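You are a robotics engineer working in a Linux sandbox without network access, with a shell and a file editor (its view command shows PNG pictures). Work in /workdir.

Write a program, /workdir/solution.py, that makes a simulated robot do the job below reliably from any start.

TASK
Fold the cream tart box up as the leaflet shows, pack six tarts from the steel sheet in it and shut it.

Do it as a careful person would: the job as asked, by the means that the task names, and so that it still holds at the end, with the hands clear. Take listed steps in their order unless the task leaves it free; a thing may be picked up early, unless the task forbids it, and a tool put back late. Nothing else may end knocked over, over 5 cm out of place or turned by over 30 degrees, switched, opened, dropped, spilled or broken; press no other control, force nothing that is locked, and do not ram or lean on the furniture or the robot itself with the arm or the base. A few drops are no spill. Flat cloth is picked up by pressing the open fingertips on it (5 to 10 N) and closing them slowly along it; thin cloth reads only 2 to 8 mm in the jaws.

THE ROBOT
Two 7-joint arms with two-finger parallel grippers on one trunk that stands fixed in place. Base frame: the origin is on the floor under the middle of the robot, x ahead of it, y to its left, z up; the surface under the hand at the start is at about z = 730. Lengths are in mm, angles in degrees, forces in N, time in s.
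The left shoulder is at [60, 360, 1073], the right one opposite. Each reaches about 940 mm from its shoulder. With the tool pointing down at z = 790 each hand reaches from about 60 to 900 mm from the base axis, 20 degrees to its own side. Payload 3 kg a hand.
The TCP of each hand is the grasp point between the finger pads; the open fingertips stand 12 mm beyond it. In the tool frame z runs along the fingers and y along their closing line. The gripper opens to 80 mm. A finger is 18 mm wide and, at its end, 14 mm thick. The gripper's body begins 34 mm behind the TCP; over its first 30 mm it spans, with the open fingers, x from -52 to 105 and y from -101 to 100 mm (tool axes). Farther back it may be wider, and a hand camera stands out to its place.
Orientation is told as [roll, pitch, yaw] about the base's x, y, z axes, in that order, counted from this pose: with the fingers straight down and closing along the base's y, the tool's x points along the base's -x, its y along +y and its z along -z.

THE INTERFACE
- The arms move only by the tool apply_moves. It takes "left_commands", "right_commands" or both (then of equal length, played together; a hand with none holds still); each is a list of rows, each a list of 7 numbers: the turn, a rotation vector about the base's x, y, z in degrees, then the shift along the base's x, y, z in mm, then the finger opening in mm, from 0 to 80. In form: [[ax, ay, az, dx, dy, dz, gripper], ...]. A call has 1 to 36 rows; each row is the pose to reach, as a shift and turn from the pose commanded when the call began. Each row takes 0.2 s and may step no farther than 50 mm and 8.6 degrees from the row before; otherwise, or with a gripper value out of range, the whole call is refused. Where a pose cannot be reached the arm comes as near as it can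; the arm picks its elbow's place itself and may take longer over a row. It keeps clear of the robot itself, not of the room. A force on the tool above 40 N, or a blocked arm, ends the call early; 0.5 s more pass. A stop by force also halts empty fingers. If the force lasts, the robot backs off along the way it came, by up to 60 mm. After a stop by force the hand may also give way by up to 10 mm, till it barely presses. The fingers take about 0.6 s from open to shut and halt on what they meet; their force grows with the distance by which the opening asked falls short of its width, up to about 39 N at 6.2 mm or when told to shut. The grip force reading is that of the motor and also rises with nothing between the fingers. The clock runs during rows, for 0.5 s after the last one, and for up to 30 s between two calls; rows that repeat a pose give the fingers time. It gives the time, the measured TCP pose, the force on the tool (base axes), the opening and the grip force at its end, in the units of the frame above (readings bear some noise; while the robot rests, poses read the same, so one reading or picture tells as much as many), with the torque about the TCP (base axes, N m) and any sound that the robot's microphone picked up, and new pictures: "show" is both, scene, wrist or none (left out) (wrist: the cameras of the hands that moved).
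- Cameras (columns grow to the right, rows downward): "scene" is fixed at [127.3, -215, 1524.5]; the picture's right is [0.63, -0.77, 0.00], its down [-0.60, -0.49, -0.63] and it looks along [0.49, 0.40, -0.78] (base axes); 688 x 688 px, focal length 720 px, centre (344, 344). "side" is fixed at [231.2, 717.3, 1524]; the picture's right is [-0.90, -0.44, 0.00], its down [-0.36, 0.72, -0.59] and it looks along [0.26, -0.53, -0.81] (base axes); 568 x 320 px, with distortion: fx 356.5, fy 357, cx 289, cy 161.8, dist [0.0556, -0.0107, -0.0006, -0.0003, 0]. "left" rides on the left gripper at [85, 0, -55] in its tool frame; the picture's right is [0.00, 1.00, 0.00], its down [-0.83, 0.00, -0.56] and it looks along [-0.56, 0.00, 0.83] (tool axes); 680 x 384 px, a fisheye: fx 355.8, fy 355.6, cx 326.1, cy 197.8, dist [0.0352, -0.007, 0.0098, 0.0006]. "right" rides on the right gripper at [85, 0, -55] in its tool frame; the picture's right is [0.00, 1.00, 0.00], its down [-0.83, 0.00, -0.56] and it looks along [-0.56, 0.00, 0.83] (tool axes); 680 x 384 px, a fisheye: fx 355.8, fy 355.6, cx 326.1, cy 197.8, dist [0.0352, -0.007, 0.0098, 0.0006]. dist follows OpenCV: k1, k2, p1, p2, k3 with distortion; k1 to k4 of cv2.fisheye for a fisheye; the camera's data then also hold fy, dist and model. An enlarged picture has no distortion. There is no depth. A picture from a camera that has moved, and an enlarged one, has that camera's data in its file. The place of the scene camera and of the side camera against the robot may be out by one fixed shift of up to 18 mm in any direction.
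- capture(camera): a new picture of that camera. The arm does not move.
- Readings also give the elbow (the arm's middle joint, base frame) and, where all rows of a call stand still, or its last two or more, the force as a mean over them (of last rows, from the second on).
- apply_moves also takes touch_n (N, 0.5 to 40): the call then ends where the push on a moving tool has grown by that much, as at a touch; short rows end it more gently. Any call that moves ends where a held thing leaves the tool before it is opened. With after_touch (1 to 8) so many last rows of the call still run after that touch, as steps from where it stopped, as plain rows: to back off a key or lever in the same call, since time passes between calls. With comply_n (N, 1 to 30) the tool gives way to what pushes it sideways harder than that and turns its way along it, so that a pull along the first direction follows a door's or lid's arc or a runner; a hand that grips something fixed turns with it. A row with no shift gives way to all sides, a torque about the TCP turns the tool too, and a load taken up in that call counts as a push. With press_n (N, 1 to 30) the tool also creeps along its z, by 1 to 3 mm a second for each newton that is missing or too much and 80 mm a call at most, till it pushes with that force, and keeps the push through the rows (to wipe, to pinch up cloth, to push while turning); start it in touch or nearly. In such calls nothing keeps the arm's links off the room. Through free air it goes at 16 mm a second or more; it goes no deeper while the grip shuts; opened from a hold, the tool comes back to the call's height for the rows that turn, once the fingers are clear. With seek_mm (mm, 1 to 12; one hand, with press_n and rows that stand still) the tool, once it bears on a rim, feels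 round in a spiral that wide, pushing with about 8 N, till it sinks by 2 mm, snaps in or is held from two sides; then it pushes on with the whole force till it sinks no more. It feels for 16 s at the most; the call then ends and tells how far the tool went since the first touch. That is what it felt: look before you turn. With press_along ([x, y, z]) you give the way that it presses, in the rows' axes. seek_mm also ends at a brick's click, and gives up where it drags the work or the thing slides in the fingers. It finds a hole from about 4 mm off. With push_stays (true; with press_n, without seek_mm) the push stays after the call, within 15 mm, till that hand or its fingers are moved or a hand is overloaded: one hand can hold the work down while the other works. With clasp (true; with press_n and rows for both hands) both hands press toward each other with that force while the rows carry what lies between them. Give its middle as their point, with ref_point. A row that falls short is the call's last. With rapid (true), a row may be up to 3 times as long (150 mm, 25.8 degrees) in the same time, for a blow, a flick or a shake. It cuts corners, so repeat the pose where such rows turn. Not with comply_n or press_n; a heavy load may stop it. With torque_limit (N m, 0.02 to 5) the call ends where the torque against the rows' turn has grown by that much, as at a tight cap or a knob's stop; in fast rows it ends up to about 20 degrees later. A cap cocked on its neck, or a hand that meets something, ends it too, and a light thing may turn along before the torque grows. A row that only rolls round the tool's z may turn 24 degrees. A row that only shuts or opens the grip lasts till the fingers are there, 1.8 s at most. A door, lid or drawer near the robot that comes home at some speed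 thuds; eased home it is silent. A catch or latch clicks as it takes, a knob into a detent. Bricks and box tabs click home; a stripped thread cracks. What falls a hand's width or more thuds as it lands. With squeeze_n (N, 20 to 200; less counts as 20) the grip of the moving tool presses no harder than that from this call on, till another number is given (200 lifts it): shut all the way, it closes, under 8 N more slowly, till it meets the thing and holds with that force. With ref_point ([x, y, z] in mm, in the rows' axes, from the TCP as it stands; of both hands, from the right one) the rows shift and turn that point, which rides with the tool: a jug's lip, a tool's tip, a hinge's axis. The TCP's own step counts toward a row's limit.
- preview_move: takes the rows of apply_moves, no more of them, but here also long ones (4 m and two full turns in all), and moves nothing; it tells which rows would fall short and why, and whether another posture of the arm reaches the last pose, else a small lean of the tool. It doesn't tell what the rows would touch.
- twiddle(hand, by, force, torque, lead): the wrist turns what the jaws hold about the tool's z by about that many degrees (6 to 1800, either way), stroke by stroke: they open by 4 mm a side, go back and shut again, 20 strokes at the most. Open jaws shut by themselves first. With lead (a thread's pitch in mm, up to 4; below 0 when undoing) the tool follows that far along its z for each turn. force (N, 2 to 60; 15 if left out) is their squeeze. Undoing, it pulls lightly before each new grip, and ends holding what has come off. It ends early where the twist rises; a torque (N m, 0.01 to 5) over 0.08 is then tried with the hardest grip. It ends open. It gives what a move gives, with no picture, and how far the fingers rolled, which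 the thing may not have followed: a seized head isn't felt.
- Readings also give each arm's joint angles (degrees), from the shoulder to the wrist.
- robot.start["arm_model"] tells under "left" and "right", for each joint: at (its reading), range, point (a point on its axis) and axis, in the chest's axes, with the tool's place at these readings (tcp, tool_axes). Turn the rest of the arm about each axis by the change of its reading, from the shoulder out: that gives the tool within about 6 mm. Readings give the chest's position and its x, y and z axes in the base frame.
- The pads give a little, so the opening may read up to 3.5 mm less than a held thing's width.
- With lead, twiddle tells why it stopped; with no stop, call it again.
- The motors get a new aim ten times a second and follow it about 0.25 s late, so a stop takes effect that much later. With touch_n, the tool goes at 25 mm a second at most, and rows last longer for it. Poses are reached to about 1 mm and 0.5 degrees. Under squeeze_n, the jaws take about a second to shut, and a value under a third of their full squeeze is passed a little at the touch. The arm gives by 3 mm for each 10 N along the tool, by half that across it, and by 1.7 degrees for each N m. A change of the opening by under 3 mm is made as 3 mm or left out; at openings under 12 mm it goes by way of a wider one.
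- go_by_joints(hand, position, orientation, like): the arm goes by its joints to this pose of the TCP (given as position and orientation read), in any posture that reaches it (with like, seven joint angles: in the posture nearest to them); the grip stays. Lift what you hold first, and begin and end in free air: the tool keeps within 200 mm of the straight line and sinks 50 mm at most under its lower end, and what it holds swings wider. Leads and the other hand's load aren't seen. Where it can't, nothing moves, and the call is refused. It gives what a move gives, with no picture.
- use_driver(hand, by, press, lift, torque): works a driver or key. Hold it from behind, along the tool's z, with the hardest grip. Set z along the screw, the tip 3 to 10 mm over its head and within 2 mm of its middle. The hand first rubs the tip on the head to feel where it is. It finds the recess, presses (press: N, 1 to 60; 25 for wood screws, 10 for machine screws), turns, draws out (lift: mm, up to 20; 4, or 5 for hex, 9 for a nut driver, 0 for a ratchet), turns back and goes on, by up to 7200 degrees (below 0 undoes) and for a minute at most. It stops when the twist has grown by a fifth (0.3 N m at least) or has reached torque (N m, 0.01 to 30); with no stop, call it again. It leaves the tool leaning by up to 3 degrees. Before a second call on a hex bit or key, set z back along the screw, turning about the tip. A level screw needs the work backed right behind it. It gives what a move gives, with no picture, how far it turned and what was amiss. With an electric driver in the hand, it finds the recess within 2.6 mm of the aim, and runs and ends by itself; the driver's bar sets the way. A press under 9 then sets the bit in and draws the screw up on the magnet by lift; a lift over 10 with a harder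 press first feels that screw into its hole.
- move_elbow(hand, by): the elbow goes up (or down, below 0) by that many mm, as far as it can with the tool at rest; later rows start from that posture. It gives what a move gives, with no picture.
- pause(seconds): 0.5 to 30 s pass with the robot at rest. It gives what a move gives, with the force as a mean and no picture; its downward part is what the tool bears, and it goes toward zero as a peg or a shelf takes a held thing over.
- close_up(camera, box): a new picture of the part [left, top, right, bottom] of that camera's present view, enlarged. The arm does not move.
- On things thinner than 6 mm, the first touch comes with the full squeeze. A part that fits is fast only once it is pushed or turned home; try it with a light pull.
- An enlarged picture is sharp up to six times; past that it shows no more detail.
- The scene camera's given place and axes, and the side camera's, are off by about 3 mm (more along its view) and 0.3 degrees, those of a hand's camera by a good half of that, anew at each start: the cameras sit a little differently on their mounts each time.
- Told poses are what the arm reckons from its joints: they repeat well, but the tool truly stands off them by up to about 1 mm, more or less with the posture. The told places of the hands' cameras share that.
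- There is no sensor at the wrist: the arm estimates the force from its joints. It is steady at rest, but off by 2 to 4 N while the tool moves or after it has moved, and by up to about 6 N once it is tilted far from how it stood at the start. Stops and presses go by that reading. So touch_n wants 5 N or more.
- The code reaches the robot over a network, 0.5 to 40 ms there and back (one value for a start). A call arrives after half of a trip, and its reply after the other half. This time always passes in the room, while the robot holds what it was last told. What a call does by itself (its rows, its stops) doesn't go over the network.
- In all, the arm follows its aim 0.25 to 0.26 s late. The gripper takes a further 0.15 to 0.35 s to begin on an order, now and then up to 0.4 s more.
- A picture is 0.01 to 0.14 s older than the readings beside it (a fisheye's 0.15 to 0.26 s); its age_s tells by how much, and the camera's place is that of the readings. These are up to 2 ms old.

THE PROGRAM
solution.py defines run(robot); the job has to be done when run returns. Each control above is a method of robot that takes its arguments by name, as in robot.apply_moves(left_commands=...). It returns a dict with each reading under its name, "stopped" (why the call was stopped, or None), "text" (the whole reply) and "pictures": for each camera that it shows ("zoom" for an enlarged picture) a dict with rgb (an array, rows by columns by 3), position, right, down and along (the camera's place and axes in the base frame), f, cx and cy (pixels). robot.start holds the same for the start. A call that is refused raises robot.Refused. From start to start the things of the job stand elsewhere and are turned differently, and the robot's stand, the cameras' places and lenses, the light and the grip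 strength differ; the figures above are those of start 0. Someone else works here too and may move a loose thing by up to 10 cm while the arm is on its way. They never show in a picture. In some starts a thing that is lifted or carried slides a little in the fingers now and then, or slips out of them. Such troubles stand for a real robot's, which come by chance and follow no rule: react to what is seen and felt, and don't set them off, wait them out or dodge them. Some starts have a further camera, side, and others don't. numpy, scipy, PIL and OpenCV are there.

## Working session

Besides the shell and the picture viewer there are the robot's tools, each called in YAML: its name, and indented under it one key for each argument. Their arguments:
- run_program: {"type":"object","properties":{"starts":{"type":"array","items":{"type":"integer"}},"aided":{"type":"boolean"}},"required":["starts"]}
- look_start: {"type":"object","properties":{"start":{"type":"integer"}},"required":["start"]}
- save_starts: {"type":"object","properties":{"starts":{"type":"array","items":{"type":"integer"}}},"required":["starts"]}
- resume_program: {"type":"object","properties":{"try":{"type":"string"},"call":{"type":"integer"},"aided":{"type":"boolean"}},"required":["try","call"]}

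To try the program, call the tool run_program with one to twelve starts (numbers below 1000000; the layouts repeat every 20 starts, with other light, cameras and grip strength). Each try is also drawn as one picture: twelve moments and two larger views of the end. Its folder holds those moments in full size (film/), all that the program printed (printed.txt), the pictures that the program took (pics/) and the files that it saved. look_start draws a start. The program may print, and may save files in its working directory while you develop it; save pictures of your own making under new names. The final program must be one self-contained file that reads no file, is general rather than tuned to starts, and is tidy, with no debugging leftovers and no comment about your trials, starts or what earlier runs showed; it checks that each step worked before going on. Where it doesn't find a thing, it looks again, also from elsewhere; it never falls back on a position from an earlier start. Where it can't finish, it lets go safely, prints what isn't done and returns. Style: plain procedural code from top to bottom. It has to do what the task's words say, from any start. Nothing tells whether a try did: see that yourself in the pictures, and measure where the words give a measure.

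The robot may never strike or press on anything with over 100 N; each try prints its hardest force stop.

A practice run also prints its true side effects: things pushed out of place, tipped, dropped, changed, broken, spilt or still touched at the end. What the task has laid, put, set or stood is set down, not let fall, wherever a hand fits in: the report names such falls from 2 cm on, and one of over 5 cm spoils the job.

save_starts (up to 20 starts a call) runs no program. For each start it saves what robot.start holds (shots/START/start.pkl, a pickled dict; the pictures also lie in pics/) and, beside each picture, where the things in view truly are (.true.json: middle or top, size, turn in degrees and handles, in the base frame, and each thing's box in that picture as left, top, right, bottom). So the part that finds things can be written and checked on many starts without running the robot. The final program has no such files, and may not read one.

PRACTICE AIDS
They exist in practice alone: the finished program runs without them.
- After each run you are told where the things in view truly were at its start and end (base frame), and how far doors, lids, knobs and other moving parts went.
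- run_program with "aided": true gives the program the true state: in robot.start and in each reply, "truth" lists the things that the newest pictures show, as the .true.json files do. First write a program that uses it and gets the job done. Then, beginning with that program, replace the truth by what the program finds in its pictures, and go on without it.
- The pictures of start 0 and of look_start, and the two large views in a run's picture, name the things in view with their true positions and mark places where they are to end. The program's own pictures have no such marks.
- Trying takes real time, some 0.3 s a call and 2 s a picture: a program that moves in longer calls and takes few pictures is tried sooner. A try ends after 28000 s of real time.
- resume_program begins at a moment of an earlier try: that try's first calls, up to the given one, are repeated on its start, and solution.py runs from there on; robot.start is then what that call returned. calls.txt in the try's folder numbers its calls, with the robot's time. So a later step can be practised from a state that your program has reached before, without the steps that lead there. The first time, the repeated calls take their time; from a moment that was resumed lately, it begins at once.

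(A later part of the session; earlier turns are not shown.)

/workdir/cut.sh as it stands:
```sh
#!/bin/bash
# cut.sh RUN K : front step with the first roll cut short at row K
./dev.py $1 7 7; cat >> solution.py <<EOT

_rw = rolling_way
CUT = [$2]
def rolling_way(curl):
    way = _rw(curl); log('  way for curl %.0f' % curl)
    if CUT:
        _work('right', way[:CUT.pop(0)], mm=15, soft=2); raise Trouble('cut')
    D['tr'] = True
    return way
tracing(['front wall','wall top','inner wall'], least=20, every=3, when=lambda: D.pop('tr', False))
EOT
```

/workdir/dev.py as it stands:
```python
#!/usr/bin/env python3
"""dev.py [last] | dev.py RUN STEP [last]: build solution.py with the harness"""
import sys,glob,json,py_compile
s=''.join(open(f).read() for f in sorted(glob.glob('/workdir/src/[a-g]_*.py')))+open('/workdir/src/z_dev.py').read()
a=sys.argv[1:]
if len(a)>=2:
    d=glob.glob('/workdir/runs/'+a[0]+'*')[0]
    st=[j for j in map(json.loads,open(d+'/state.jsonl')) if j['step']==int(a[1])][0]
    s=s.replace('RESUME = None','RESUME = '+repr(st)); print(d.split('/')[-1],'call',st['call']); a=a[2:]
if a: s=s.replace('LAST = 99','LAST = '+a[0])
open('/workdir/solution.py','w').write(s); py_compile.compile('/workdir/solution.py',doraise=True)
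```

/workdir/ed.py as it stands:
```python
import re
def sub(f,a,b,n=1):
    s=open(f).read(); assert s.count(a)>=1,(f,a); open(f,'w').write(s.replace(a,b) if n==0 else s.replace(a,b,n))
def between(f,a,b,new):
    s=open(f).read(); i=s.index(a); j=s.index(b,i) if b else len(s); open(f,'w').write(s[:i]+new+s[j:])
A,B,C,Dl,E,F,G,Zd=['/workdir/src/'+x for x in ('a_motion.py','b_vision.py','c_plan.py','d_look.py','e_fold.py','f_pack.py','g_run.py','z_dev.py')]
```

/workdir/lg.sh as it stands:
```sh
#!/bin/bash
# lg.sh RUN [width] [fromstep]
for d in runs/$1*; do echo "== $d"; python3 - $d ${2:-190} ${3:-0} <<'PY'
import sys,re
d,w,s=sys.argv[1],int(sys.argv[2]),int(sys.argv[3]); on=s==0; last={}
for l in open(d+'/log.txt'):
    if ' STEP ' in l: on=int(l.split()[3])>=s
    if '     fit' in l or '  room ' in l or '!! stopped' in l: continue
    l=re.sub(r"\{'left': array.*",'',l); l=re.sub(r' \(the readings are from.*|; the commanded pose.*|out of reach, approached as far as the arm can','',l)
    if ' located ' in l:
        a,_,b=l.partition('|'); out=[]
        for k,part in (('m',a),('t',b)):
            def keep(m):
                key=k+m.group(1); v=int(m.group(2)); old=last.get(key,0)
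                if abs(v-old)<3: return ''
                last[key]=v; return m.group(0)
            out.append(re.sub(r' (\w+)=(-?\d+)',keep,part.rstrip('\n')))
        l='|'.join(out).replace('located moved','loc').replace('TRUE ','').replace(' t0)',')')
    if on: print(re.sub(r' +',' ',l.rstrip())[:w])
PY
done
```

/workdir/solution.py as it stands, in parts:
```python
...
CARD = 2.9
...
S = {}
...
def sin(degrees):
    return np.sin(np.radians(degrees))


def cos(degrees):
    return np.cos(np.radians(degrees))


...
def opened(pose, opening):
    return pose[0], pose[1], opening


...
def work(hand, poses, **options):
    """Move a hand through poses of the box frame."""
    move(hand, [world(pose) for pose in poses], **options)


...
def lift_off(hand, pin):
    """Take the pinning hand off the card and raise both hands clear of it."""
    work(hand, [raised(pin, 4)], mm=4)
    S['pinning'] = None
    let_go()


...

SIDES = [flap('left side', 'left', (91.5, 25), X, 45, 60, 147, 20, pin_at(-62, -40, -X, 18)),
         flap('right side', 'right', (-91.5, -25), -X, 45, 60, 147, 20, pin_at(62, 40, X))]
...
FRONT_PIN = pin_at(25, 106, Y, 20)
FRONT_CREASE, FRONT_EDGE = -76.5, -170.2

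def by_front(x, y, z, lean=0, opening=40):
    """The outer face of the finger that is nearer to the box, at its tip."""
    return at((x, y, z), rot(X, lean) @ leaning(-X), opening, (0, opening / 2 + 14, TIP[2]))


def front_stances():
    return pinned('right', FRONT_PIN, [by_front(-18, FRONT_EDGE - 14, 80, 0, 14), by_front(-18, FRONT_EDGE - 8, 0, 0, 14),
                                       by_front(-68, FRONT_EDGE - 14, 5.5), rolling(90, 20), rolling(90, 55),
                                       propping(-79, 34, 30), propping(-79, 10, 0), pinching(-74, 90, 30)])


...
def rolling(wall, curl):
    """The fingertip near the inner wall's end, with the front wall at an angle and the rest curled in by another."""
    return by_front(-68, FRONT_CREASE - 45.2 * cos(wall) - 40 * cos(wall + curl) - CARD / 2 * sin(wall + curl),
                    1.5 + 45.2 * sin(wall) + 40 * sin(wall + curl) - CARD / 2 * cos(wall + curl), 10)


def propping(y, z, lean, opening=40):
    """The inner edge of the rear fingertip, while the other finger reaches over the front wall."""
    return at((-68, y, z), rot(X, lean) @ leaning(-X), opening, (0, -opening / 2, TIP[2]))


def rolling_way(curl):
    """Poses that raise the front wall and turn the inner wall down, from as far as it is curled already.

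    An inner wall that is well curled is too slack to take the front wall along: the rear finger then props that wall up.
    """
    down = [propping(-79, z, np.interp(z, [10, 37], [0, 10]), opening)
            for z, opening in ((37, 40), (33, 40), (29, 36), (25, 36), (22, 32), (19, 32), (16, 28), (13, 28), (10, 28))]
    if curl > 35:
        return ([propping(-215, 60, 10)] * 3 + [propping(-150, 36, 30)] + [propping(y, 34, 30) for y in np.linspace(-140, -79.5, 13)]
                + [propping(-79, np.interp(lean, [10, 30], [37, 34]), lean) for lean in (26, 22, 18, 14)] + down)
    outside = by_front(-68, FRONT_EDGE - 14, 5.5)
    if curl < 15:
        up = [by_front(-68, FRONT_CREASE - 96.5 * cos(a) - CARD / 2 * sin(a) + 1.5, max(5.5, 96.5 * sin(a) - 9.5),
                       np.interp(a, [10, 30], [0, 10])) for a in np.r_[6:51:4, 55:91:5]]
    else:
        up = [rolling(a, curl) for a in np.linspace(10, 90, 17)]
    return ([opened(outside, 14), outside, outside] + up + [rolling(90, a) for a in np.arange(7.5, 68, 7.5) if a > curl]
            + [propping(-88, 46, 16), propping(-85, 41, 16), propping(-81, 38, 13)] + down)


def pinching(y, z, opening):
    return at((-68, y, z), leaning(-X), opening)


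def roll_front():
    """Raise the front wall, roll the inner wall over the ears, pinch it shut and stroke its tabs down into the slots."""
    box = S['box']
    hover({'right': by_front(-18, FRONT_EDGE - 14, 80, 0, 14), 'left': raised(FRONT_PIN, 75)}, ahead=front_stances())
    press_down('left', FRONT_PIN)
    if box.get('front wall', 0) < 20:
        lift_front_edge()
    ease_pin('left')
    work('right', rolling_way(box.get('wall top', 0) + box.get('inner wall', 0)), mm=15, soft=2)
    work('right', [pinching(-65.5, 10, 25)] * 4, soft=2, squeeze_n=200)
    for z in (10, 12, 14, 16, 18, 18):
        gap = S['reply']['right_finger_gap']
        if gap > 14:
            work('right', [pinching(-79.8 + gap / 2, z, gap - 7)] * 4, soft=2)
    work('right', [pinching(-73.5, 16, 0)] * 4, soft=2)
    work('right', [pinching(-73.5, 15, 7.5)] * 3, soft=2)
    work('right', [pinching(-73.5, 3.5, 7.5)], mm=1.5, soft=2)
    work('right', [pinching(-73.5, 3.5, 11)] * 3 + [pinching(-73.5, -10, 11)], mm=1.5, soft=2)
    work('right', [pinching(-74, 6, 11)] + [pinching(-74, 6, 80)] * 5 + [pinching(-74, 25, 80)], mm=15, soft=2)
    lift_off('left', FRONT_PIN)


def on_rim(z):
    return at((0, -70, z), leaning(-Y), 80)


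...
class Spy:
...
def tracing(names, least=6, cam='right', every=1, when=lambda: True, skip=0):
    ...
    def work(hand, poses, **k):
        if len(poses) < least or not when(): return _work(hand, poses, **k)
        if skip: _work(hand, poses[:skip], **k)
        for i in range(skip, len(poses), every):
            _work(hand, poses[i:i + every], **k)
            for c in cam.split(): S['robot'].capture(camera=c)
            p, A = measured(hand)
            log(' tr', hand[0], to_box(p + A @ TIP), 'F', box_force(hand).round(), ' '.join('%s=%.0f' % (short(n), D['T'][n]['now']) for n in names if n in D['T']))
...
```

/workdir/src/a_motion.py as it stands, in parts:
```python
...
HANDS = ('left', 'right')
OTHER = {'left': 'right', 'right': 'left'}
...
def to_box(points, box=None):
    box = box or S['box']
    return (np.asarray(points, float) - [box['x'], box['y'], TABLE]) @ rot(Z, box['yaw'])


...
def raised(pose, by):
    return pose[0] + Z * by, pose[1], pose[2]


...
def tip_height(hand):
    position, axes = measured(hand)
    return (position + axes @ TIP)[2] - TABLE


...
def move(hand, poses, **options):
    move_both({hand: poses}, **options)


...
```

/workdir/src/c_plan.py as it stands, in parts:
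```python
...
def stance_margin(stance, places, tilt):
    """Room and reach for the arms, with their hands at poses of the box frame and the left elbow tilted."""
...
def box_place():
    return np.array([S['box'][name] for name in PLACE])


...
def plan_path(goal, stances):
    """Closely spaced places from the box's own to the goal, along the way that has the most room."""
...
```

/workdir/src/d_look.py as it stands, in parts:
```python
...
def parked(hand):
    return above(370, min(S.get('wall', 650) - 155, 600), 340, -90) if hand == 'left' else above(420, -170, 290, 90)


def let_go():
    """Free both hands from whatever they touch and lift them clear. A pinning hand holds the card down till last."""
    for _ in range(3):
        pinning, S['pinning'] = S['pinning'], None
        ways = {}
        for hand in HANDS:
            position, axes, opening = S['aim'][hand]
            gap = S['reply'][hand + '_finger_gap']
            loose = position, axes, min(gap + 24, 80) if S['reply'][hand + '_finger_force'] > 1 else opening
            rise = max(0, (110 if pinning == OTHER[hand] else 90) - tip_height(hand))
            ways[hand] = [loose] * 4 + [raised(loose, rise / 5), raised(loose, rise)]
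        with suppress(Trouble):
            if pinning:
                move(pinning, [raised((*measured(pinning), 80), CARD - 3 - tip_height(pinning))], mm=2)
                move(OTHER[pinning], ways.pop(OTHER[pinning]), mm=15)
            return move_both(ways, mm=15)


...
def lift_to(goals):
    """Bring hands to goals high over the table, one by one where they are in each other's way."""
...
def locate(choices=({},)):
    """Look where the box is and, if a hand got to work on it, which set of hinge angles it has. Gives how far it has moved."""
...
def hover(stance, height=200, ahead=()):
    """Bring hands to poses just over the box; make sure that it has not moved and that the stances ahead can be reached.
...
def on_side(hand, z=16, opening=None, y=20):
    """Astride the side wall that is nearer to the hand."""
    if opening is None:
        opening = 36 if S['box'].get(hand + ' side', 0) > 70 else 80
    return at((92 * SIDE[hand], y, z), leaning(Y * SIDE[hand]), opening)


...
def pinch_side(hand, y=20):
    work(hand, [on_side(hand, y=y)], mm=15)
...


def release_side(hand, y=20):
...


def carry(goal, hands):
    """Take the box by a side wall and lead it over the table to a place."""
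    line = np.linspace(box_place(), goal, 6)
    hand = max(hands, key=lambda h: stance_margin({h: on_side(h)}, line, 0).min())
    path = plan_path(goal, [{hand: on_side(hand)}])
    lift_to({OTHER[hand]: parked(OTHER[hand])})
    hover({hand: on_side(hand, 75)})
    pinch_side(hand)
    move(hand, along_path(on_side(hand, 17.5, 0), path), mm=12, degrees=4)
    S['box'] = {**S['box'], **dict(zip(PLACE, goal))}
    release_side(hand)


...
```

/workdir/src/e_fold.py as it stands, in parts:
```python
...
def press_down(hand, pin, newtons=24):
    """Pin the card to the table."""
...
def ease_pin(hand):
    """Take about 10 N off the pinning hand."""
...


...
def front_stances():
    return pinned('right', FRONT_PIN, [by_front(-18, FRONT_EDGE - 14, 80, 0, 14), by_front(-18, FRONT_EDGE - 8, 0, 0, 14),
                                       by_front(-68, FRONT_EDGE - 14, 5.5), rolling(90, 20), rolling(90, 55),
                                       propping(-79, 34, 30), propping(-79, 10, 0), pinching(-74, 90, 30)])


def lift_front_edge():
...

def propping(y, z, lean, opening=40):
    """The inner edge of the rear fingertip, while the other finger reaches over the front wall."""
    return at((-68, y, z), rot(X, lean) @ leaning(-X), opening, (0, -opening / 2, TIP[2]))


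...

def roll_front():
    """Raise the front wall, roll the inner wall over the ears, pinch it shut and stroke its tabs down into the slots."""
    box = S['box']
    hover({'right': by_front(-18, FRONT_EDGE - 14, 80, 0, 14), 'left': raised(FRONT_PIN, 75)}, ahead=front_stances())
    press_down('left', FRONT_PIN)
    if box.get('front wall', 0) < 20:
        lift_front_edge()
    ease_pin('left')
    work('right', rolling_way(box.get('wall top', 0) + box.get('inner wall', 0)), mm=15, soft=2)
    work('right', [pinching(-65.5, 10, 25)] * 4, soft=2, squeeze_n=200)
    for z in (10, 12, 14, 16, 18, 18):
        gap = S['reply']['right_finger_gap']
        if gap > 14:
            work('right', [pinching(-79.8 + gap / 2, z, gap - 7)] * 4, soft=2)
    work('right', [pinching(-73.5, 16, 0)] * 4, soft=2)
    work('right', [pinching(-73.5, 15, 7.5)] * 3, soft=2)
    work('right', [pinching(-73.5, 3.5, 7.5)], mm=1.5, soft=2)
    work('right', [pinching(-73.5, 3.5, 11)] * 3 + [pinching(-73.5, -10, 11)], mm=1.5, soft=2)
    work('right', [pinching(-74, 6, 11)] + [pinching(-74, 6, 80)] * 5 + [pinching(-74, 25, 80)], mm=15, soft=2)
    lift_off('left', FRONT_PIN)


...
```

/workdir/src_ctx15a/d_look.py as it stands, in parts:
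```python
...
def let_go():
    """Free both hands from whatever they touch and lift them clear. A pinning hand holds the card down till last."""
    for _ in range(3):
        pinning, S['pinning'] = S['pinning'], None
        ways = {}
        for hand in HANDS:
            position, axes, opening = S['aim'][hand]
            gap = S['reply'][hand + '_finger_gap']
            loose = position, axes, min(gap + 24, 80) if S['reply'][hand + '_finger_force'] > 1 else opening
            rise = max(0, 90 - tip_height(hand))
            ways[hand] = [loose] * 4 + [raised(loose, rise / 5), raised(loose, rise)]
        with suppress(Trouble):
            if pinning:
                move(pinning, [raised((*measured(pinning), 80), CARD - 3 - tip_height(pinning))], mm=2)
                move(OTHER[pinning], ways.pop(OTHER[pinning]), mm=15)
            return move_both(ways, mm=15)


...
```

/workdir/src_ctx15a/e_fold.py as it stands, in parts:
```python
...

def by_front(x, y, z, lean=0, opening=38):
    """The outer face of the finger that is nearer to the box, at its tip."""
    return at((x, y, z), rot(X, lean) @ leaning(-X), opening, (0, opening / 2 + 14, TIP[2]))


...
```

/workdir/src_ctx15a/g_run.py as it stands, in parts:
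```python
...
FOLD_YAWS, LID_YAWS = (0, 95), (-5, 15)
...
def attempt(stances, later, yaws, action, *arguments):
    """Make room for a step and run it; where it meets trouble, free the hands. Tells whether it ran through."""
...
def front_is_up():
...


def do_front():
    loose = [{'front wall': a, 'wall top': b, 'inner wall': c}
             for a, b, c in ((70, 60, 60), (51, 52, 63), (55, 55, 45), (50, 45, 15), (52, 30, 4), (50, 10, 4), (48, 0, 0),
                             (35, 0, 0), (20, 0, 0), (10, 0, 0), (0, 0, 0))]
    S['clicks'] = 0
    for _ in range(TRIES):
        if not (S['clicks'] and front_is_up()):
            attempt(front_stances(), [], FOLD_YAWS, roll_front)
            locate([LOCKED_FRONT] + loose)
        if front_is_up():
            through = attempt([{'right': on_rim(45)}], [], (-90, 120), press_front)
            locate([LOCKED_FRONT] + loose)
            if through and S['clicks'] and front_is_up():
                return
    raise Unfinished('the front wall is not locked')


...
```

```bash
cd /workdir && cat > /tmp/e.py <<'EOF'
from ed import *
between(E,'def rolling_way(curl):','def pinching(','''def propping_way():
    """Poses that turn a well curled inner wall down. It is too slack to take the front wall along, so the rear finger props that up."""
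    return ([propping(-215, 60, 10)] * 3 + [propping(-150, 36, 30)] + [propping(y, 34, 30) for y in np.linspace(-140, -81, 13)]
            + [propping(-81, np.interp(lean, [10, 30], [37, 34]), lean) for lean in (26, 22, 18, 14, 10)]
            + [propping(-81, z, np.interp(z, [10, 37], [0, 10]), opening)
               for z, opening in ((33, 40), (29, 36), (25, 36), (22, 32), (19, 32), (16, 28), (13, 28), (10, 28))])


def rolling_way(curl):
    """Poses that raise the front wall and turn the inner wall down, from as far as it is curled already."""
    if curl > 35:
        return propping_way()
    outside = by_front(-68, FRONT_EDGE - 14, 5.5)
    if curl < 15:
        up = [by_front(-68, FRONT_CREASE - 96.5 * cos(a) - CARD / 2 * sin(a) + 1.5, max(5.5, 96.5 * sin(a) - 9.5),
                       np.interp(a, [10, 30], [0, 10])) for a in np.r_[6:51:4, 55:91:5]]
    else:
        up = [rolling(a, curl) for a in np.linspace(10, 90, 17)]
    down = [by_front(-68, -38.5, z, np.interp(z, [15, 37], [0, 10])) for z in (53, 49, 45, 41, 37, 33, 29, 25, 20, 15, 10)]
    return [opened(outside, 14), outside, outside] + up + [rolling(90, a) for a in np.arange(7.5, 76, 7.5) if a > curl] + down


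''')
sub(E,'def by_front(x, y, z, lean=0, opening=40):','def by_front(x, y, z, lean=0, opening=38):')
sub(E,'propping(-79, 34, 30), propping(-79, 10, 0), pinching','propping(-81, 34, 30), by_front(-68, -38, 10), pinching')
between(E,"    work('right', [pinching(-73.5, 3.5, 11)] * 3","def on_rim","""    work('right', [pinching(-74, 6, 80)] * 5 + [pinching(-74, 25, 80)], mm=15, soft=2)
    lift_off('left', FRONT_PIN)


""")
sub(E,"45, 60, 147, 20","45, 60, 153, 20",0)
EOF
PYTHONPATH=. python3 /tmp/e.py; ./dev.py 7; cat >> solution.py <<'EOF'

tracing(['front wall','wall top','inner wall','right front ear','left front ear','right side','left side'], least=40, every=2, cam='right', skip=23, when=lambda: 'left front ear' in S['box'])
EOF
```

```text
(no output)
```

run_program:
  starts: [47,56]
  aided: true

```text
start 47: the program ran to its end; ended at 504 s after 271 calls; force stops 0; side effects: none; picture: runs/116_start47/film.png
truly, at the start (base frame, mm): cream tart box middle [440.0, 117.0, 731.0], turned 17.0 degrees; tart middle [381.0, -206.0, 744.0], turned 127.0 degrees; cream tart box inside top [439.0, 118.0, 733.0], turned 17.0 degrees; tart middle [508.0, -104.0, 744.0], turned -158.0 degrees; tart middle [366.0, -134.0, 744.0], turned 102.0 degrees; tart middle [452.0, -192.0, 744.0], turned 177.0 degrees; tart middle [437.0, -119.0, 744.0], turned 152.0 degrees; tart middle [524.0, -177.0, 744.0], turned -133.0 degrees; cream tart box right side middle [549.0, 150.0, 731.0], turned to 0.0 degrees (shut 90.0, open 0.0); steel sheet middle [445.0, -155.0, 734.0], turned -78.0 degrees; cream tart box right back ear middle [521.0, 244.0, 731.0], turned to 0.0 degrees (shut 90.0, open 0.0); basket middle [505.0, -425.0, 748.0], turned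 -90.0 degrees; cream tart box right front ear middle [578.0, 52.0, 731.0], turned to -0.0 degrees (shut 90.0, open 0.0); cream tart box back wall middle [411.0, 212.0, 731.0], turned to -0.0 degrees (shut 90.0, open 0.0); cream tart box right lid wing middle [483.0, 335.0, 731.0], turned to 0.0 degrees (shut 90.0, open 0.0); cream tart box front wall middle [468.0, 22.0, 731.0], turned to -0.0 degrees (shut 90.0, open 0.0)
truly, at the end (base frame, mm): cream tart box middle [478.0, 209.0, 732.0], turned 5.0 degrees; tart middle [381.0, -206.0, 744.0], turned 127.0 degrees; cream tart box inside top [478.0, 210.0, 733.0], turned 5.0 degrees; tart middle [508.0, -104.0, 744.0], turned -158.0 degrees; tart middle [366.0, -134.0, 744.0], turned 102.0 degrees; tart middle [452.0, -192.0, 744.0], turned 177.0 degrees; tart middle [437.0, -119.0, 744.0], turned 152.0 degrees; tart middle [524.0, -177.0, 744.0], turned -133.0 degrees; cream tart box wall top middle [484.0, 135.0, 777.0], turned to 86.6 degrees (shut 90.0, open 0.0); cream tart box inner wall middle [484.0, 139.0, 755.0], turned to 92.5 degrees (shut 90.0, open 0.0); cream tart box front wall middle [484.0, 132.0, 754.0], turned to 89.3 degrees (shut 90.0, open 0.0); cream tart box left front ear middle [421.0, 130.0, 754.0], turned to 89.6 degrees (shut 90.0, open 0.0); cream tart box left side middle [386.0, 201.0, 754.0], turned to 89.1 degrees (shut 90.0, open 0.0); cream tart box right front ear middle [547.0, 141.0, 754.0], turned to 89.6 degrees (shut 90.0, open 0.0); cream tart box left back ear middle [405.0, 278.0, 754.0], turned to 85.7 degrees (shut 90.0, open 0.0); cream tart box right side middle [569.0, 217.0, 754.0], turned to 89.0 degrees (shut 90.0, open 0.0)
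truly, parts that move: cream tart box right side turns from 90 (shut) to 0 (open) degrees: 0 at the start, 0 to 146.1 on the way, 89 at the end; cream tart box right back ear turns from 90 (shut) to 0 (open) degrees: 0 at the start, -27.9 to 144.2 on the way, 84.6 at the end; cream tart box right front ear turns from 90 (shut) to 0 (open) degrees: -0 at the start, -27.9 to 149.1 on the way, 89.6 at the end; cream tart box back wall turns from 90 (shut) to 0 (open) degrees: -0 at the start, -0.1 to 0.8 on the way, -0 at the end; cream tart box right lid wing turns from 90 (shut) to 0 (open) degrees: 0 at the start, 0 to 0.3 on the way, 0.3 at the end; cream tart box front wall turns from 90 (shut) to 0 (open) degrees: -0 at the start, -0 to 90.6 on the way, 89.3 at the end; cream tart box inner wall turns from 90 (shut) to 0 (open) degrees: 0 at the start, 0 to 107.9 on the way, 92.5 at the end; cream tart box lid flap turns from 90 (shut) to 0 (open) degrees: 0 at the start, 0 to 0.1 on the way, 0.1 at the end
The box is folded, packed and shut.

start 56: the program ran to its end; ended at 457 s after 250 calls; force stops 0; side effects: none; picture: runs/116_start56/film.png
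truly, at the start (base frame, mm): cream tart box middle [480.0, 106.0, 731.0], turned 11.0 degrees; tart middle [554.0, -132.0, 744.0], turned -18.0 degrees; cream tart box inside top [480.0, 107.0, 733.0], turned 11.0 degrees; tart middle [627.0, -136.0, 744.0], turned -68.0 degrees; tart middle [481.0, -128.0, 744.0], turned 32.0 degrees; tart middle [623.0, -210.0, 744.0], turned -93.0 degrees; tart middle [550.0, -206.0, 744.0], turned -43.0 degrees; tart middle [477.0, -202.0, 744.0], turned 7.0 degrees; cream tart box front wall middle [499.0, 8.0, 731.0], turned to -0.0 degrees (shut 90.0, open 0.0); cream tart box wall top middle [504.0, -17.0, 731.0], turned to -0.0 degrees (shut 90.0, open 0.0); cream tart box left side middle [368.0, 84.0, 731.0], turned to 0.0 degrees (shut 90.0, open 0.0); cream tart box inner wall middle [509.0, -42.0, 731.0], turned to 0.0 degrees (shut 90.0, open 0.0); cream tart box left front ear middle [387.0, -16.0, 731.0], turned to -0.0 degrees (shut 90.0, open 0.0); cream tart box right side middle [592.0, 127.0, 731.0], turned to 0.0 degrees (shut 90.0, open 0.0); cream tart box back wall middle [462.0, 203.0, 731.0], turned to -0.0 degrees (shut 90.0, open 0.0); cream tart box right front ear middle [611.0, 27.0, 731.0], turned to -0.0 degrees (shut 90.0, open 0.0)
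truly, at the end (base frame, mm): cream tart box middle [457.0, 202.0, 732.0], turned 13.0 degrees; tart middle [554.0, -132.0, 744.0], turned -18.0 degrees; cream tart box inside top [457.0, 203.0, 733.0], turned 13.0 degrees; tart middle [627.0, -136.0, 744.0], turned -68.0 degrees; tart middle [481.0, -128.0, 744.0], turned 32.0 degrees; tart middle [623.0, -210.0, 744.0], turned -93.0 degrees; tart middle [550.0, -206.0, 744.0], turned -43.0 degrees; tart middle [477.0, -202.0, 744.0], turned 7.0 degrees; cream tart box wall top middle [473.0, 130.0, 777.0], turned to 86.5 degrees (shut 90.0, open 0.0); cream tart box left side middle [368.0, 182.0, 754.0], turned to 89.0 degrees (shut 90.0, open 0.0); cream tart box left front ear middle [412.0, 116.0, 754.0], turned to 89.6 degrees (shut 90.0, open 0.0); cream tart box inner wall middle [473.0, 134.0, 755.0], turned to 92.6 degrees (shut 90.0, open 0.0); cream tart box front wall middle [474.0, 127.0, 754.0], turned to 89.3 degrees (shut 90.0, open 0.0); cream tart box left back ear middle [376.0, 258.0, 754.0], turned to 91.0 degrees (shut 90.0, open 0.0); cream tart box right front ear middle [535.0, 144.0, 754.0], turned to 89.6 degrees (shut 90.0, open 0.0); cream tart box lid flap middle [395.0, 478.0, 732.0], turned to 0.2 degrees (shut 90.0, open 0.0)
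truly, parts that move: cream tart box front wall turns from 90 (shut) to 0 (open) degrees: -0 at the start, -0 to 91 on the way, 89.3 at the end; cream tart box wall top turns from 90 (shut) to 0 (open) degrees: -0 at the start, -0 to 98 on the way, 86.5 at the end; cream tart box left side turns from 90 (shut) to 0 (open) degrees: 0 at the start, -0.1 to 145 on the way, 89 at the end; cream tart box inner wall turns from 90 (shut) to 0 (open) degrees: 0 at the start, 0 to 107.9 on the way, 92.6 at the end; cream tart box left front ear turns from 90 (shut) to 0 (open) degrees: -0 at the start, -25.2 to 144 on the way, 89.6 at the end; cream tart box right side turns from 90 (shut) to 0 (open) degrees: 0 at the start, 0 to 145.3 on the way, 89.4 at the end; cream tart box back wall turns from 90 (shut) to 0 (open) degrees: -0 at the start, -0.1 to 1 on the way, -0 at the end; cream tart box right front ear turns from 90 (shut) to 0 (open) degrees: -0 at the start, -25.9 to 135.3 on the way, 89.6 at the end
The box is folded, packed and shut.
```

```bash
cd /workdir && ./lg.sh 116 170 1
```

```text
== runs/116_start47
 12 15 STEP 1 do_flap left side
 12 15 slide to [464. 203. 14.]
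 26 42 loc 11.4 (465.5 191.8 14.2) | (466 191 14)
 39 59 pushed 9 [15. 2. -1.]
 52 107 loc 2.1 (463.3 193.1 14.6) ls=7 | (464 193 15) ls=6
 65 124 pushed 9 [16. 6. 0.]
 78 172 loc 0.7 (461.8 193.6 14.9) ls=86 | (463 194 15) ls=87 lbe=-13 lfe=-13
 78 172 STEP 2 do_flap right side
 94 193 pushed 13 [-19. -5. 7.]
 108 245 loc 1.0 (465.7 193.5 14.8) rs=86 | (465 194 15) rfe=-13 rs=88 rbe=-13
 108 245 STEP 3 do_ear right back ear
 126 281 loc 2.1 (466.6 193.5 15.5) rbe=82 | (467 194 16) rbe=86
 126 281 STEP 4 do_ear left back ear
 144 317 loc 1.2 (466.9 194.5 15.4) lbe=82 | (468 194 15) lbe=85
 144 317 STEP 5 do_ear right front ear
 144 317 carry to [494. 206. 21.]
 158 339 loc 1.6 (492.7 205.1 20.9) | (493 206 21)
 177 375 loc 2.3 (494.3 206.0 21.2) rs=80 rfe=82 | (495 206 21) rfe=85 rs=80
 177 375 STEP 6 do_ear left front ear
 177 375 carry to [479. 206. 6.]
 190 396 loc 1.4 (477.9 205.7 5.9) rs=88 | (479 206 6) rs=88
 208 431 loc 4.1 (475.9 207.7 4.9) lfe=82 | (477 207 5) lfe=88
 208 431 STEP 7 do_front
 221 448 pushed 9 [ -1. -17. 4.]
 227 462 tr r [-67.5 -99.7 81.6] F [ 1. -5. 2.] fw=81 wt=22 iw=9 rfe=88 lfe=88 rs=88 ls=88
 229 463 tr r [-67.4 -90. 78.1] F [ 1. -3. 1.] fw=90 wt=20 iw=7 rfe=90 lfe=88 rs=88 ls=88
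 231 464 tr r [-67.2 -81.6 72.8] F [-1. -5. 2.] fw=91 wt=28 iw=12 rfe=90 lfe=88 rs=88 ls=88
 233 465 tr r [-67.2 -74.7 65.6] F [ 1. -2. 5.] fw=91 wt=42 iw=13 rfe=91 lfe=88 rs=88 ls=88
 235 466 tr r [-67.3 -70.2 55.2] F [ 1. -0. 5.] fw=89 wt=61 iw=13 rfe=90 lfe=88 rs=87 ls=88
 237 467 tr r [-67.3 -69.9 46.6] F [-1. -0. 8.] fw=86 wt=81 iw=11 rfe=89 lfe=88 rs=88 ls=88
 239 468 tr r [-67.2 -69.9 39.4] F [-1. -1. 8.] fw=86 wt=96 iw=11 rfe=89 lfe=88 rs=90 ls=88
 241 468 tr r [-67.2 -69.8 34.3] F [-0. -2. 10.] fw=88 wt=98 iw=24 rfe=90 lfe=88 rs=90 ls=88
 243 470 tr r [-67.2 -69.2 26. ] F [1. 1. 6.] fw=88 wt=98 iw=40 rfe=90 lfe=88 rs=90 ls=88
 245 470 tr r [-67.3 -69.9 18.5] F [1. 1. 6.] fw=88 wt=98 iw=53 rfe=90 lfe=88 rs=90 ls=88
 247 471 tr r [-67.8 -70.4 12.6] F [1. 1. 6.] fw=89 wt=98 iw=59 rfe=90 lfe=88 rs=90 ls=88
 254 480 !! ['heard: click, click']
 261 493 loc 1.7 (476.7 209.1 4.9) ls=89 fw=89 wt=84 iw=95 | (477 208 5) fw=89 iw=98 wt=81 rfe=90
 271 504 loc 0.5 (476.7 209.6 4.9) | (478 209 5) iw=92 wt=87
 271 504 STEP 8 do_flap left wing
 271 504 PRINT The box is folded, packed and shut.
== runs/116_start56
 11 14 STEP 1 do_flap left side
 11 14 slide to [489. 179. 14.]
 25 41 loc 10.2 (493.0 169.6 14.0) | (493 171 14)
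 38 59 pushed 9 [17. 2. -0.]
 51 108 loc 1.7 (491.2 171.1 14.3) ls=86 | (491 172 14) ls=87 lfe=-12 lbe=-12
 51 108 STEP 2 do_flap right side
 51 108 carry to [492. 137. 47.]
 62 131 loc 1.3 (492.9 136.4 47.2) | (492 137 47)
 75 146 pushed 9 [-16. -4. 3.]
 88 193 loc 5.3 (498.8 139.0 48.7) rs=86 | (498 140 49) rs=86 rfe=-11 rbe=-11
 88 193 STEP 3 do_ear right back ear
 88 193 carry to [465. 182. 18.]
 99 215 loc 0.6 (465.3 181.8 18.2) | (465 183 18)
 118 252 loc 5.5 (469.2 182.7 19.0) rbe=82 | (469 183 19) rbe=91
 118 252 STEP 4 do_ear left back ear
 136 288 loc 1.3 (469.9 183.4 18.9) lbe=82 | (470 184 19) lbe=89
 136 288 STEP 5 do_ear right front ear
 155 324 loc 2.0 (471.1 184.4 19.2) rs=78 rfe=82 | (471 185 19) rs=79 rfe=85
 155 324 STEP 6 do_ear left front ear
 155 324 carry to [456. 200. 12.]
 166 343 loc 1.9 (455.2 199.3 12.2) | (455 200 12)
 184 379 loc 2.7 (456.3 201.5 12.5) lfe=82 | (456 202 12) lfe=80
 184 379 STEP 7 do_front
 198 397 pushed 11 [ -1. -16. 3.]
 204 411 tr r [ -67.9 -100.2 82.2] F [-0. -3. 2.] fw=72 wt=34 iw=11 rfe=85 lfe=80 rs=79 ls=87
 206 412 tr r [-67.6 -89.5 78.8] F [ 0. -2. 4.] fw=82 wt=33 iw=10 rfe=88 lfe=80 rs=79 ls=87
 208 413 tr r [-67.7 -80.7 73.4] F [-0. -1. 4.] fw=90 wt=32 iw=10 rfe=94 lfe=80 rs=79 ls=87
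 210 414 tr r [-67.5 -74.1 66. ] F [-0. -1. 6.] fw=91 wt=41 iw=13 rfe=97 lfe=80 rs=79 ls=87
 212 415 tr r [-67.6 -69. 56.8] F [ 1. -0. 4.] fw=90 wt=56 iw=14 rfe=98 lfe=80 rs=82 ls=87
 214 416 tr r [-67.6 -69.4 46.7] F [-0. 1. 6.] fw=86 wt=81 iw=12 rfe=93 lfe=80 rs=87 ls=87
 216 417 tr r [-67.5 -69.4 39.6] F [0. 2. 8.] fw=86 wt=95 iw=13 rfe=89 lfe=80 rs=90 ls=87
 218 418 tr r [-67.3 -69.5 34. ] F [-1. 0. 10.] fw=88 wt=98 iw=26 rfe=90 lfe=80 rs=90 ls=87
 220 419 tr r [-67.7 -68.9 25.8] F [-1. 2. 3.] fw=88 wt=98 iw=42 rfe=90 lfe=80 rs=90 ls=87
 222 420 tr r [-67.9 -69.7 18.4] F [1. 1. 4.] fw=88 wt=98 iw=53 rfe=90 lfe=80 rs=90 ls=87
 224 420 tr r [-68.2 -69.2 12.4] F [0. 1. 3.] fw=88 wt=98 iw=58 rfe=90 lfe=80 rs=90 ls=87
 232 431 !! ['heard: click, click']
 239 445 loc 1.4 (456.7 202.4 12.7) ls=89 rs=89 fw=89 wt=84 iw=95 | (457 202 13) fw=89 wt=80 rs=89 iw=98 rfe=90 lfe=90
 250 457 loc 0.5 (456.9 202.1 12.8) | (457 202 13) wt=86 iw=93
 250 457 STEP 8 do_flap left wing
 250 457 PRINT The box is folded, packed and shut.
```

```bash
cd /workdir && cat > /tmp/e.py <<'EOF'
from ed import *
sub(Dl,"rise = max(0, (110 if pinning == OTHER[hand] else 90) - tip_height(hand))","rise = max(0, 90 - tip_height(hand))")
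between(E,'def propping_way():','def rolling_way','''def propping_way():
    """Poses that turn a well curled inner wall down. It is too slack to take the front wall along, so the rear finger props that up."""
    down = ((34, 26, 38), (35, 22, 35), (36, 18, 35), (36, 14, 32), (37, 10, 32), (33, 8.5, 32), (29, 7, 32), (25, 5.5, 32),
            (21, 4, 32), (17, 2.5, 28), (13, 1, 28), (10, 0, 28))
    return ([propping(-215, 60, 10, 38)] * 3 + [propping(y, 34, 30, 38) for y in np.linspace(-150, -81, 15)]
            + [propping(-81, *step) for step in down])


''')
sub(E,'def propping(y, z, lean, opening=40):','def propping(y, z, lean, opening):')
sub(E,'propping(-81, 34, 30), by_front','propping(-81, 34, 30, 38), by_front')
between(E,'def roll_front():','def on_rim','''def lock_front():
    """Pinch the double wall shut and stroke its tabs down into the slots."""
    work('right', [pinching(-65.5, 10, 25)] * 4, soft=2, squeeze_n=200)
    for z in (10, 12, 14, 16, 18, 18):
        gap = S['reply']['right_finger_gap']
        if gap > 14:
            work('right', [pinching(-79.8 + gap / 2, z, gap - 7)] * 4, soft=2)
    work('right', [pinching(-73.5, 16, 0)] * 4, soft=2)
    work('right', [pinching(-73.5, 15, 7.5)] * 3, soft=2)
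    work('right', [pinching(-73.5, 3.5, 7.5)], mm=1.5, soft=2)
    work('right', [pinching(-74, 6, 30)] * 3, soft=2)


def leave_front():
    """Give the front wall room to spring back, so that it cannot cling to the rising fingers."""
    work('left', [raised(FRONT_PIN, -4)], mm=2)
    pose, height = S['aim']['right'], tip_height('right')
    if height < 50 and to_box(pose[0])[1] > -90:
        pose = opened(pose, 80)
    move('right', [pose] * 4 + [raised(pose, max(0, 62 - height))], mm=15, soft=2)
    work('right', [by_front(-68, -125, 85, 0, pose[2])], mm=15)


def roll_front():
    """Raise the front wall, roll the inner wall over the ears and lock it."""
    box = S['box']
    hover({'right': by_front(-18, FRONT_EDGE - 14, 80, 0, 14), 'left': raised(FRONT_PIN, 75)}, ahead=front_stances())
    press_down('left', FRONT_PIN)
    try:
        if box.get('front wall', 0) < 20:
            lift_front_edge()
        ease_pin('left')
        work('right', rolling_way(box.get('wall top', 0) + box.get('inner wall', 0)), mm=15, soft=2)
        lock_front()
    finally:
        leave_front()
    lift_off('left', FRONT_PIN)


''')
sub(E,'pinching(-74, 90, 30)])','pinching(-74, 62, 80)])')
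sub(Dl,'''def carry(goal, hands):
    """Take the box by a side wall and lead it over the table to a place."""
    line = np.linspace(box_place(), goal, 6)
    hand = max(hands, key=lambda h: stance_margin({h: on_side(h)}, line, 0).min())
    path = plan_path(goal, [{hand: on_side(hand)}])
    lift_to({OTHER[hand]: parked(OTHER[hand])})
    hover({hand: on_side(hand, 75)})
    pinch_side(hand)
''','''def take_side(hand):
    lift_to({OTHER[hand]: parked(OTHER[hand])})
    hover({hand: on_side(hand, 75)})
    pinch_side(hand)


def straighten_side(hand):
    take_side(hand)
    release_side(hand)


def carry(goal, hands):
    """Take the box by a side wall and lead it over the table to a place."""
    line = np.linspace(box_place(), goal, 6)
    hand = max(hands, key=lambda h: stance_margin({h: on_side(h)}, line, 0).min())
    path = plan_path(goal, [{hand: on_side(hand)}])
    take_side(hand)
''')
sub(G,'''        if not (S['clicks'] and front_is_up()):
''','''        for hand in HANDS:
            if S['box'].get('front wall', 0) > 20 and S['box'][hand + ' side'] < 83:
                attempt([{hand: on_side(hand)}], front_stances(), FOLD_YAWS, straighten_side, hand)
                locate()
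        if not (S['clicks'] and front_is_up()):
''')
EOF
PYTHONPATH=. python3 /tmp/e.py; sed -i "s/'inner wall'\], least=20/'inner wall','right front ear','right side'], least=20/" cut.sh; ./cut.sh 116_start56 30
```

```text
116_start56 call 184
```

resume_program:
  try: "116_start56"
  call: 184
  aided: true

```text
start 56: the program ran to its end; ended at 533 s after 117 calls; force stops 0; side effects: none; picture: runs/117_start56/film.png
truly, at the start (base frame, mm): cream tart box middle [480.0, 106.0, 731.0], turned 11.0 degrees; tart middle [554.0, -132.0, 744.0], turned -18.0 degrees; cream tart box inside top [480.0, 107.0, 733.0], turned 11.0 degrees; tart middle [627.0, -136.0, 744.0], turned -68.0 degrees; tart middle [481.0, -128.0, 744.0], turned 32.0 degrees; tart middle [623.0, -210.0, 744.0], turned -93.0 degrees; tart middle [550.0, -206.0, 744.0], turned -43.0 degrees; tart middle [477.0, -202.0, 744.0], turned 7.0 degrees; cream tart box front wall middle [499.0, 8.0, 731.0], turned to -0.0 degrees (shut 90.0, open 0.0); cream tart box wall top middle [504.0, -17.0, 731.0], turned to -0.0 degrees (shut 90.0, open 0.0); cream tart box left side middle [368.0, 84.0, 731.0], turned to 0.0 degrees (shut 90.0, open 0.0); cream tart box inner wall middle [509.0, -42.0, 731.0], turned to 0.0 degrees (shut 90.0, open 0.0); cream tart box left front ear middle [387.0, -16.0, 731.0], turned to -0.0 degrees (shut 90.0, open 0.0); cream tart box right side middle [592.0, 127.0, 731.0], turned to 0.0 degrees (shut 90.0, open 0.0); cream tart box back wall middle [462.0, 203.0, 731.0], turned to -0.0 degrees (shut 90.0, open 0.0); cream tart box right front ear middle [611.0, 27.0, 731.0], turned to -0.0 degrees (shut 90.0, open 0.0)
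truly, at the end (base frame, mm): cream tart box middle [458.0, 204.0, 731.0], turned 13.0 degrees; tart middle [554.0, -132.0, 744.0], turned -18.0 degrees; cream tart box inside top [457.0, 206.0, 733.0], turned 13.0 degrees; tart middle [627.0, -136.0, 744.0], turned -68.0 degrees; tart middle [481.0, -128.0, 744.0], turned 32.0 degrees; tart middle [623.0, -210.0, 744.0], turned -93.0 degrees; tart middle [550.0, -206.0, 744.0], turned -43.0 degrees; tart middle [477.0, -202.0, 744.0], turned 7.0 degrees; cream tart box wall top middle [474.0, 132.0, 777.0], turned to 85.8 degrees (shut 90.0, open 0.0); cream tart box left front ear middle [412.0, 118.0, 754.0], turned to 89.6 degrees (shut 90.0, open 0.0); cream tart box left side middle [368.0, 184.0, 754.0], turned to 89.0 degrees (shut 90.0, open 0.0); cream tart box inner wall middle [473.0, 136.0, 755.0], turned to 93.2 degrees (shut 90.0, open 0.0); cream tart box front wall middle [475.0, 129.0, 754.0], turned to 89.4 degrees (shut 90.0, open 0.0); cream tart box left back ear middle [377.0, 260.0, 754.0], turned to 90.9 degrees (shut 90.0, open 0.0); cream tart box right front ear middle [536.0, 147.0, 754.0], turned to 89.6 degrees (shut 90.0, open 0.0); cream tart box lid flap middle [394.0, 480.0, 732.0], turned to 0.2 degrees (shut 90.0, open 0.0)
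truly, parts that move: cream tart box front wall turns from 90 (shut) to 0 (open) degrees: -0 at the start, -0 to 90.6 on the way, 89.4 at the end; cream tart box wall top turns from 90 (shut) to 0 (open) degrees: -0 at the start, -0 to 97.9 on the way, 85.8 at the end; cream tart box left side turns from 90 (shut) to 0 (open) degrees: 0 at the start, -0.1 to 145 on the way, 89 at the end; cream tart box inner wall turns from 90 (shut) to 0 (open) degrees: 0 at the start, -0.3 to 107.1 on the way, 93.2 at the end; cream tart box left front ear turns from 90 (shut) to 0 (open) degrees: -0 at the start, -25.2 to 144 on the way, 89.6 at the end; cream tart box right side turns from 90 (shut) to 0 (open) degrees: 0 at the start, 0 to 145.3 on the way, 89 at the end; cream tart box back wall turns from 90 (shut) to 0 (open) degrees: -0 at the start, -0.1 to 1.5 on the way, -0 at the end; cream tart box right front ear turns from 90 (shut) to 0 (open) degrees: -0 at the start, -25.9 to 135.3 on the way, 89.6 at the end
Trouble: cut
The box is folded, packed and shut.
```

```bash
cd /workdir && ./lg.sh 117 170 7 | head -60
```

```text
== runs/117_start56
 184 379 STEP 7 do_front
 199 398 pushed 13 [ -1. -17. 3.]
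 202 405 way for curl 0
 206 416 PRINT Trouble: cut
 213 427 loc 2.5 (456.7 204.0 12.4) ls=82 rs=78 rbe=82 lbe=82 rfe=82 lfe=82 fw=42 wt=23 iw=6 | (457 204 12) rfe=85 rs=79 lfe=80 fw=40 lbe=88 wt=31 rbe=91 ls=83
 225 446 loc 0.6 (457.2 204.2 12.5) ls=87 wt=26 | (457 204 12) ls=87
 238 465 loc 0.9 (457.1 204.0 12.7) rs=87 | (457 204 13) rs=87
 247 476 way for curl 29
 249 479 tr r [ -68.4 -218.2 6.4] F [ 2. -1. 1.] fw=38 wt=25 iw=-0 rfe=85 rs=87
 251 481 tr r [ -68.8 -179.7 40.9] F [ 2. -1. -2.] fw=30 wt=25 iw=-0 rfe=85 rs=87
 253 482 tr r [ -69. -165.7 57.7] F [-0. -1. -2.] fw=37 wt=28 iw=-0 rfe=85 rs=87
 255 483 tr r [ -68.8 -148. 70.2] F [ 1. -1. -2.] fw=46 wt=32 iw=1 rfe=85 rs=87
 257 484 tr r [ -68.8 -127.4 77.6] F [ 1. -1. -2.] fw=59 wt=37 iw=2 rfe=86 rs=87
 259 485 tr r [ -68.5 -105.9 79.5] F [-0. -2. 0.] fw=71 wt=41 iw=3 rfe=87 rs=87
 261 487 tr r [-68.5 -91.3 77.3] F [ 0. -3. -0.] fw=80 wt=44 iw=4 rfe=88 rs=87
 263 488 tr r [-68.3 -79.1 67.7] F [ 1. -2. 1.] fw=89 wt=48 iw=5 rfe=90 rs=87
 265 489 tr r [-68.3 -70.8 55.2] F [ 1. -1. 2.] fw=90 wt=63 iw=10 rfe=93 rs=86
 267 490 tr r [-68.2 -71. 42.5] F [ 1. -0. 5.] fw=87 wt=91 iw=10 rfe=91 rs=89
 269 491 tr r [-67.7 -70.4 33.1] F [ 0. -1. 8.] fw=88 wt=98 iw=26 rfe=90 rs=90
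 271 492 tr r [-68.3 -70.2 21.5] F [-1. 3. 4.] fw=88 wt=98 iw=48 rfe=90 rs=90
 273 493 tr r [-68.3 -70.8 11.7] F [-1. 1. 2.] fw=88 wt=98 iw=58 rfe=90 rs=90
 281 504 !! ['heard: click, click']
 291 521 loc 0.6 (457.2 203.7 12.9) fw=89 wt=84 iw=95 | (457 204 13) rfe=90 lfe=90 fw=89 wt=80 iw=99
 301 533 loc 0.7 (457.4 204.3 12.9) | (458 204 13) wt=86 iw=93
 301 533 STEP 8 do_flap left wing
 301 533 PRINT The box is folded, packed and shut.
```

```bash
cd /workdir && ./cut.sh 116_start56 33
```

```text
116_start56 call 184
```

resume_program:
  try: "116_start56"
  call: 184
  aided: true

```text
start 56: the program ran to its end; ended at 511 s after 105 calls; force stops 0; side effects: none; picture: runs/118_start56/film.png
truly, at the start (base frame, mm): cream tart box middle [480.0, 106.0, 731.0], turned 11.0 degrees; tart middle [554.0, -132.0, 744.0], turned -18.0 degrees; cream tart box inside top [480.0, 107.0, 733.0], turned 11.0 degrees; tart middle [627.0, -136.0, 744.0], turned -68.0 degrees; tart middle [481.0, -128.0, 744.0], turned 32.0 degrees; tart middle [623.0, -210.0, 744.0], turned -93.0 degrees; tart middle [550.0, -206.0, 744.0], turned -43.0 degrees; tart middle [477.0, -202.0, 744.0], turned 7.0 degrees; cream tart box front wall middle [499.0, 8.0, 731.0], turned to -0.0 degrees (shut 90.0, open 0.0); cream tart box wall top middle [504.0, -17.0, 731.0], turned to -0.0 degrees (shut 90.0, open 0.0); cream tart box left side middle [368.0, 84.0, 731.0], turned to 0.0 degrees (shut 90.0, open 0.0); cream tart box inner wall middle [509.0, -42.0, 731.0], turned to 0.0 degrees (shut 90.0, open 0.0); cream tart box left front ear middle [387.0, -16.0, 731.0], turned to -0.0 degrees (shut 90.0, open 0.0); cream tart box right side middle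 [592.0, 127.0, 731.0], turned to 0.0 degrees (shut 90.0, open 0.0); cream tart box back wall middle [462.0, 203.0, 731.0], turned to -0.0 degrees (shut 90.0, open 0.0); cream tart box right front ear middle [611.0, 27.0, 731.0], turned to -0.0 degrees (shut 90.0, open 0.0)
truly, at the end (base frame, mm): cream tart box middle [457.0, 204.0, 732.0], turned 13.0 degrees; tart middle [554.0, -132.0, 744.0], turned -18.0 degrees; cream tart box inside top [457.0, 206.0, 733.0], turned 13.0 degrees; tart middle [627.0, -136.0, 744.0], turned -68.0 degrees; tart middle [481.0, -128.0, 744.0], turned 32.0 degrees; tart middle [623.0, -210.0, 744.0], turned -93.0 degrees; tart middle [550.0, -206.0, 744.0], turned -43.0 degrees; tart middle [477.0, -202.0, 744.0], turned 7.0 degrees; cream tart box wall top middle [473.0, 133.0, 777.0], turned to 86.5 degrees (shut 90.0, open 0.0); cream tart box left front ear middle [411.0, 119.0, 754.0], turned to 89.6 degrees (shut 90.0, open 0.0); cream tart box left side middle [368.0, 184.0, 754.0], turned to 89.1 degrees (shut 90.0, open 0.0); cream tart box inner wall middle [472.0, 136.0, 755.0], turned to 92.5 degrees (shut 90.0, open 0.0); cream tart box front wall middle [474.0, 129.0, 754.0], turned to 89.4 degrees (shut 90.0, open 0.0); cream tart box left back ear middle [376.0, 261.0, 754.0], turned to 90.9 degrees (shut 90.0, open 0.0); cream tart box right front ear middle [535.0, 147.0, 754.0], turned to 89.6 degrees (shut 90.0, open 0.0); cream tart box lid flap middle [396.0, 480.0, 732.0], turned to 0.2 degrees (shut 90.0, open 0.0)
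truly, parts that move: cream tart box front wall turns from 90 (shut) to 0 (open) degrees: -0 at the start, -0.4 to 91 on the way, 89.4 at the end; cream tart box wall top turns from 90 (shut) to 0 (open) degrees: -0 at the start, -0 to 98 on the way, 86.5 at the end; cream tart box left side turns from 90 (shut) to 0 (open) degrees: 0 at the start, 0 to 90.2 on the way, 89.1 at the end; cream tart box inner wall turns from 90 (shut) to 0 (open) degrees: 0 at the start, -0.2 to 109.1 on the way, 92.5 at the end; cream tart box left front ear turns from 90 (shut) to 0 (open) degrees: -0 at the start, -0 to 97.7 on the way, 89.6 at the end; cream tart box right side turns from 90 (shut) to 0 (open) degrees: 0 at the start, 0 to 89.3 on the way, 89.3 at the end; cream tart box back wall turns from 90 (shut) to 0 (open) degrees: -0 at the start, -0 to 3.3 on the way, -0 at the end; cream tart box right front ear turns from 90 (shut) to 0 (open) degrees: -0 at the start, -0 to 90 on the way, 89.6 at the end
Trouble: cut
The box is folded, packed and shut.
```

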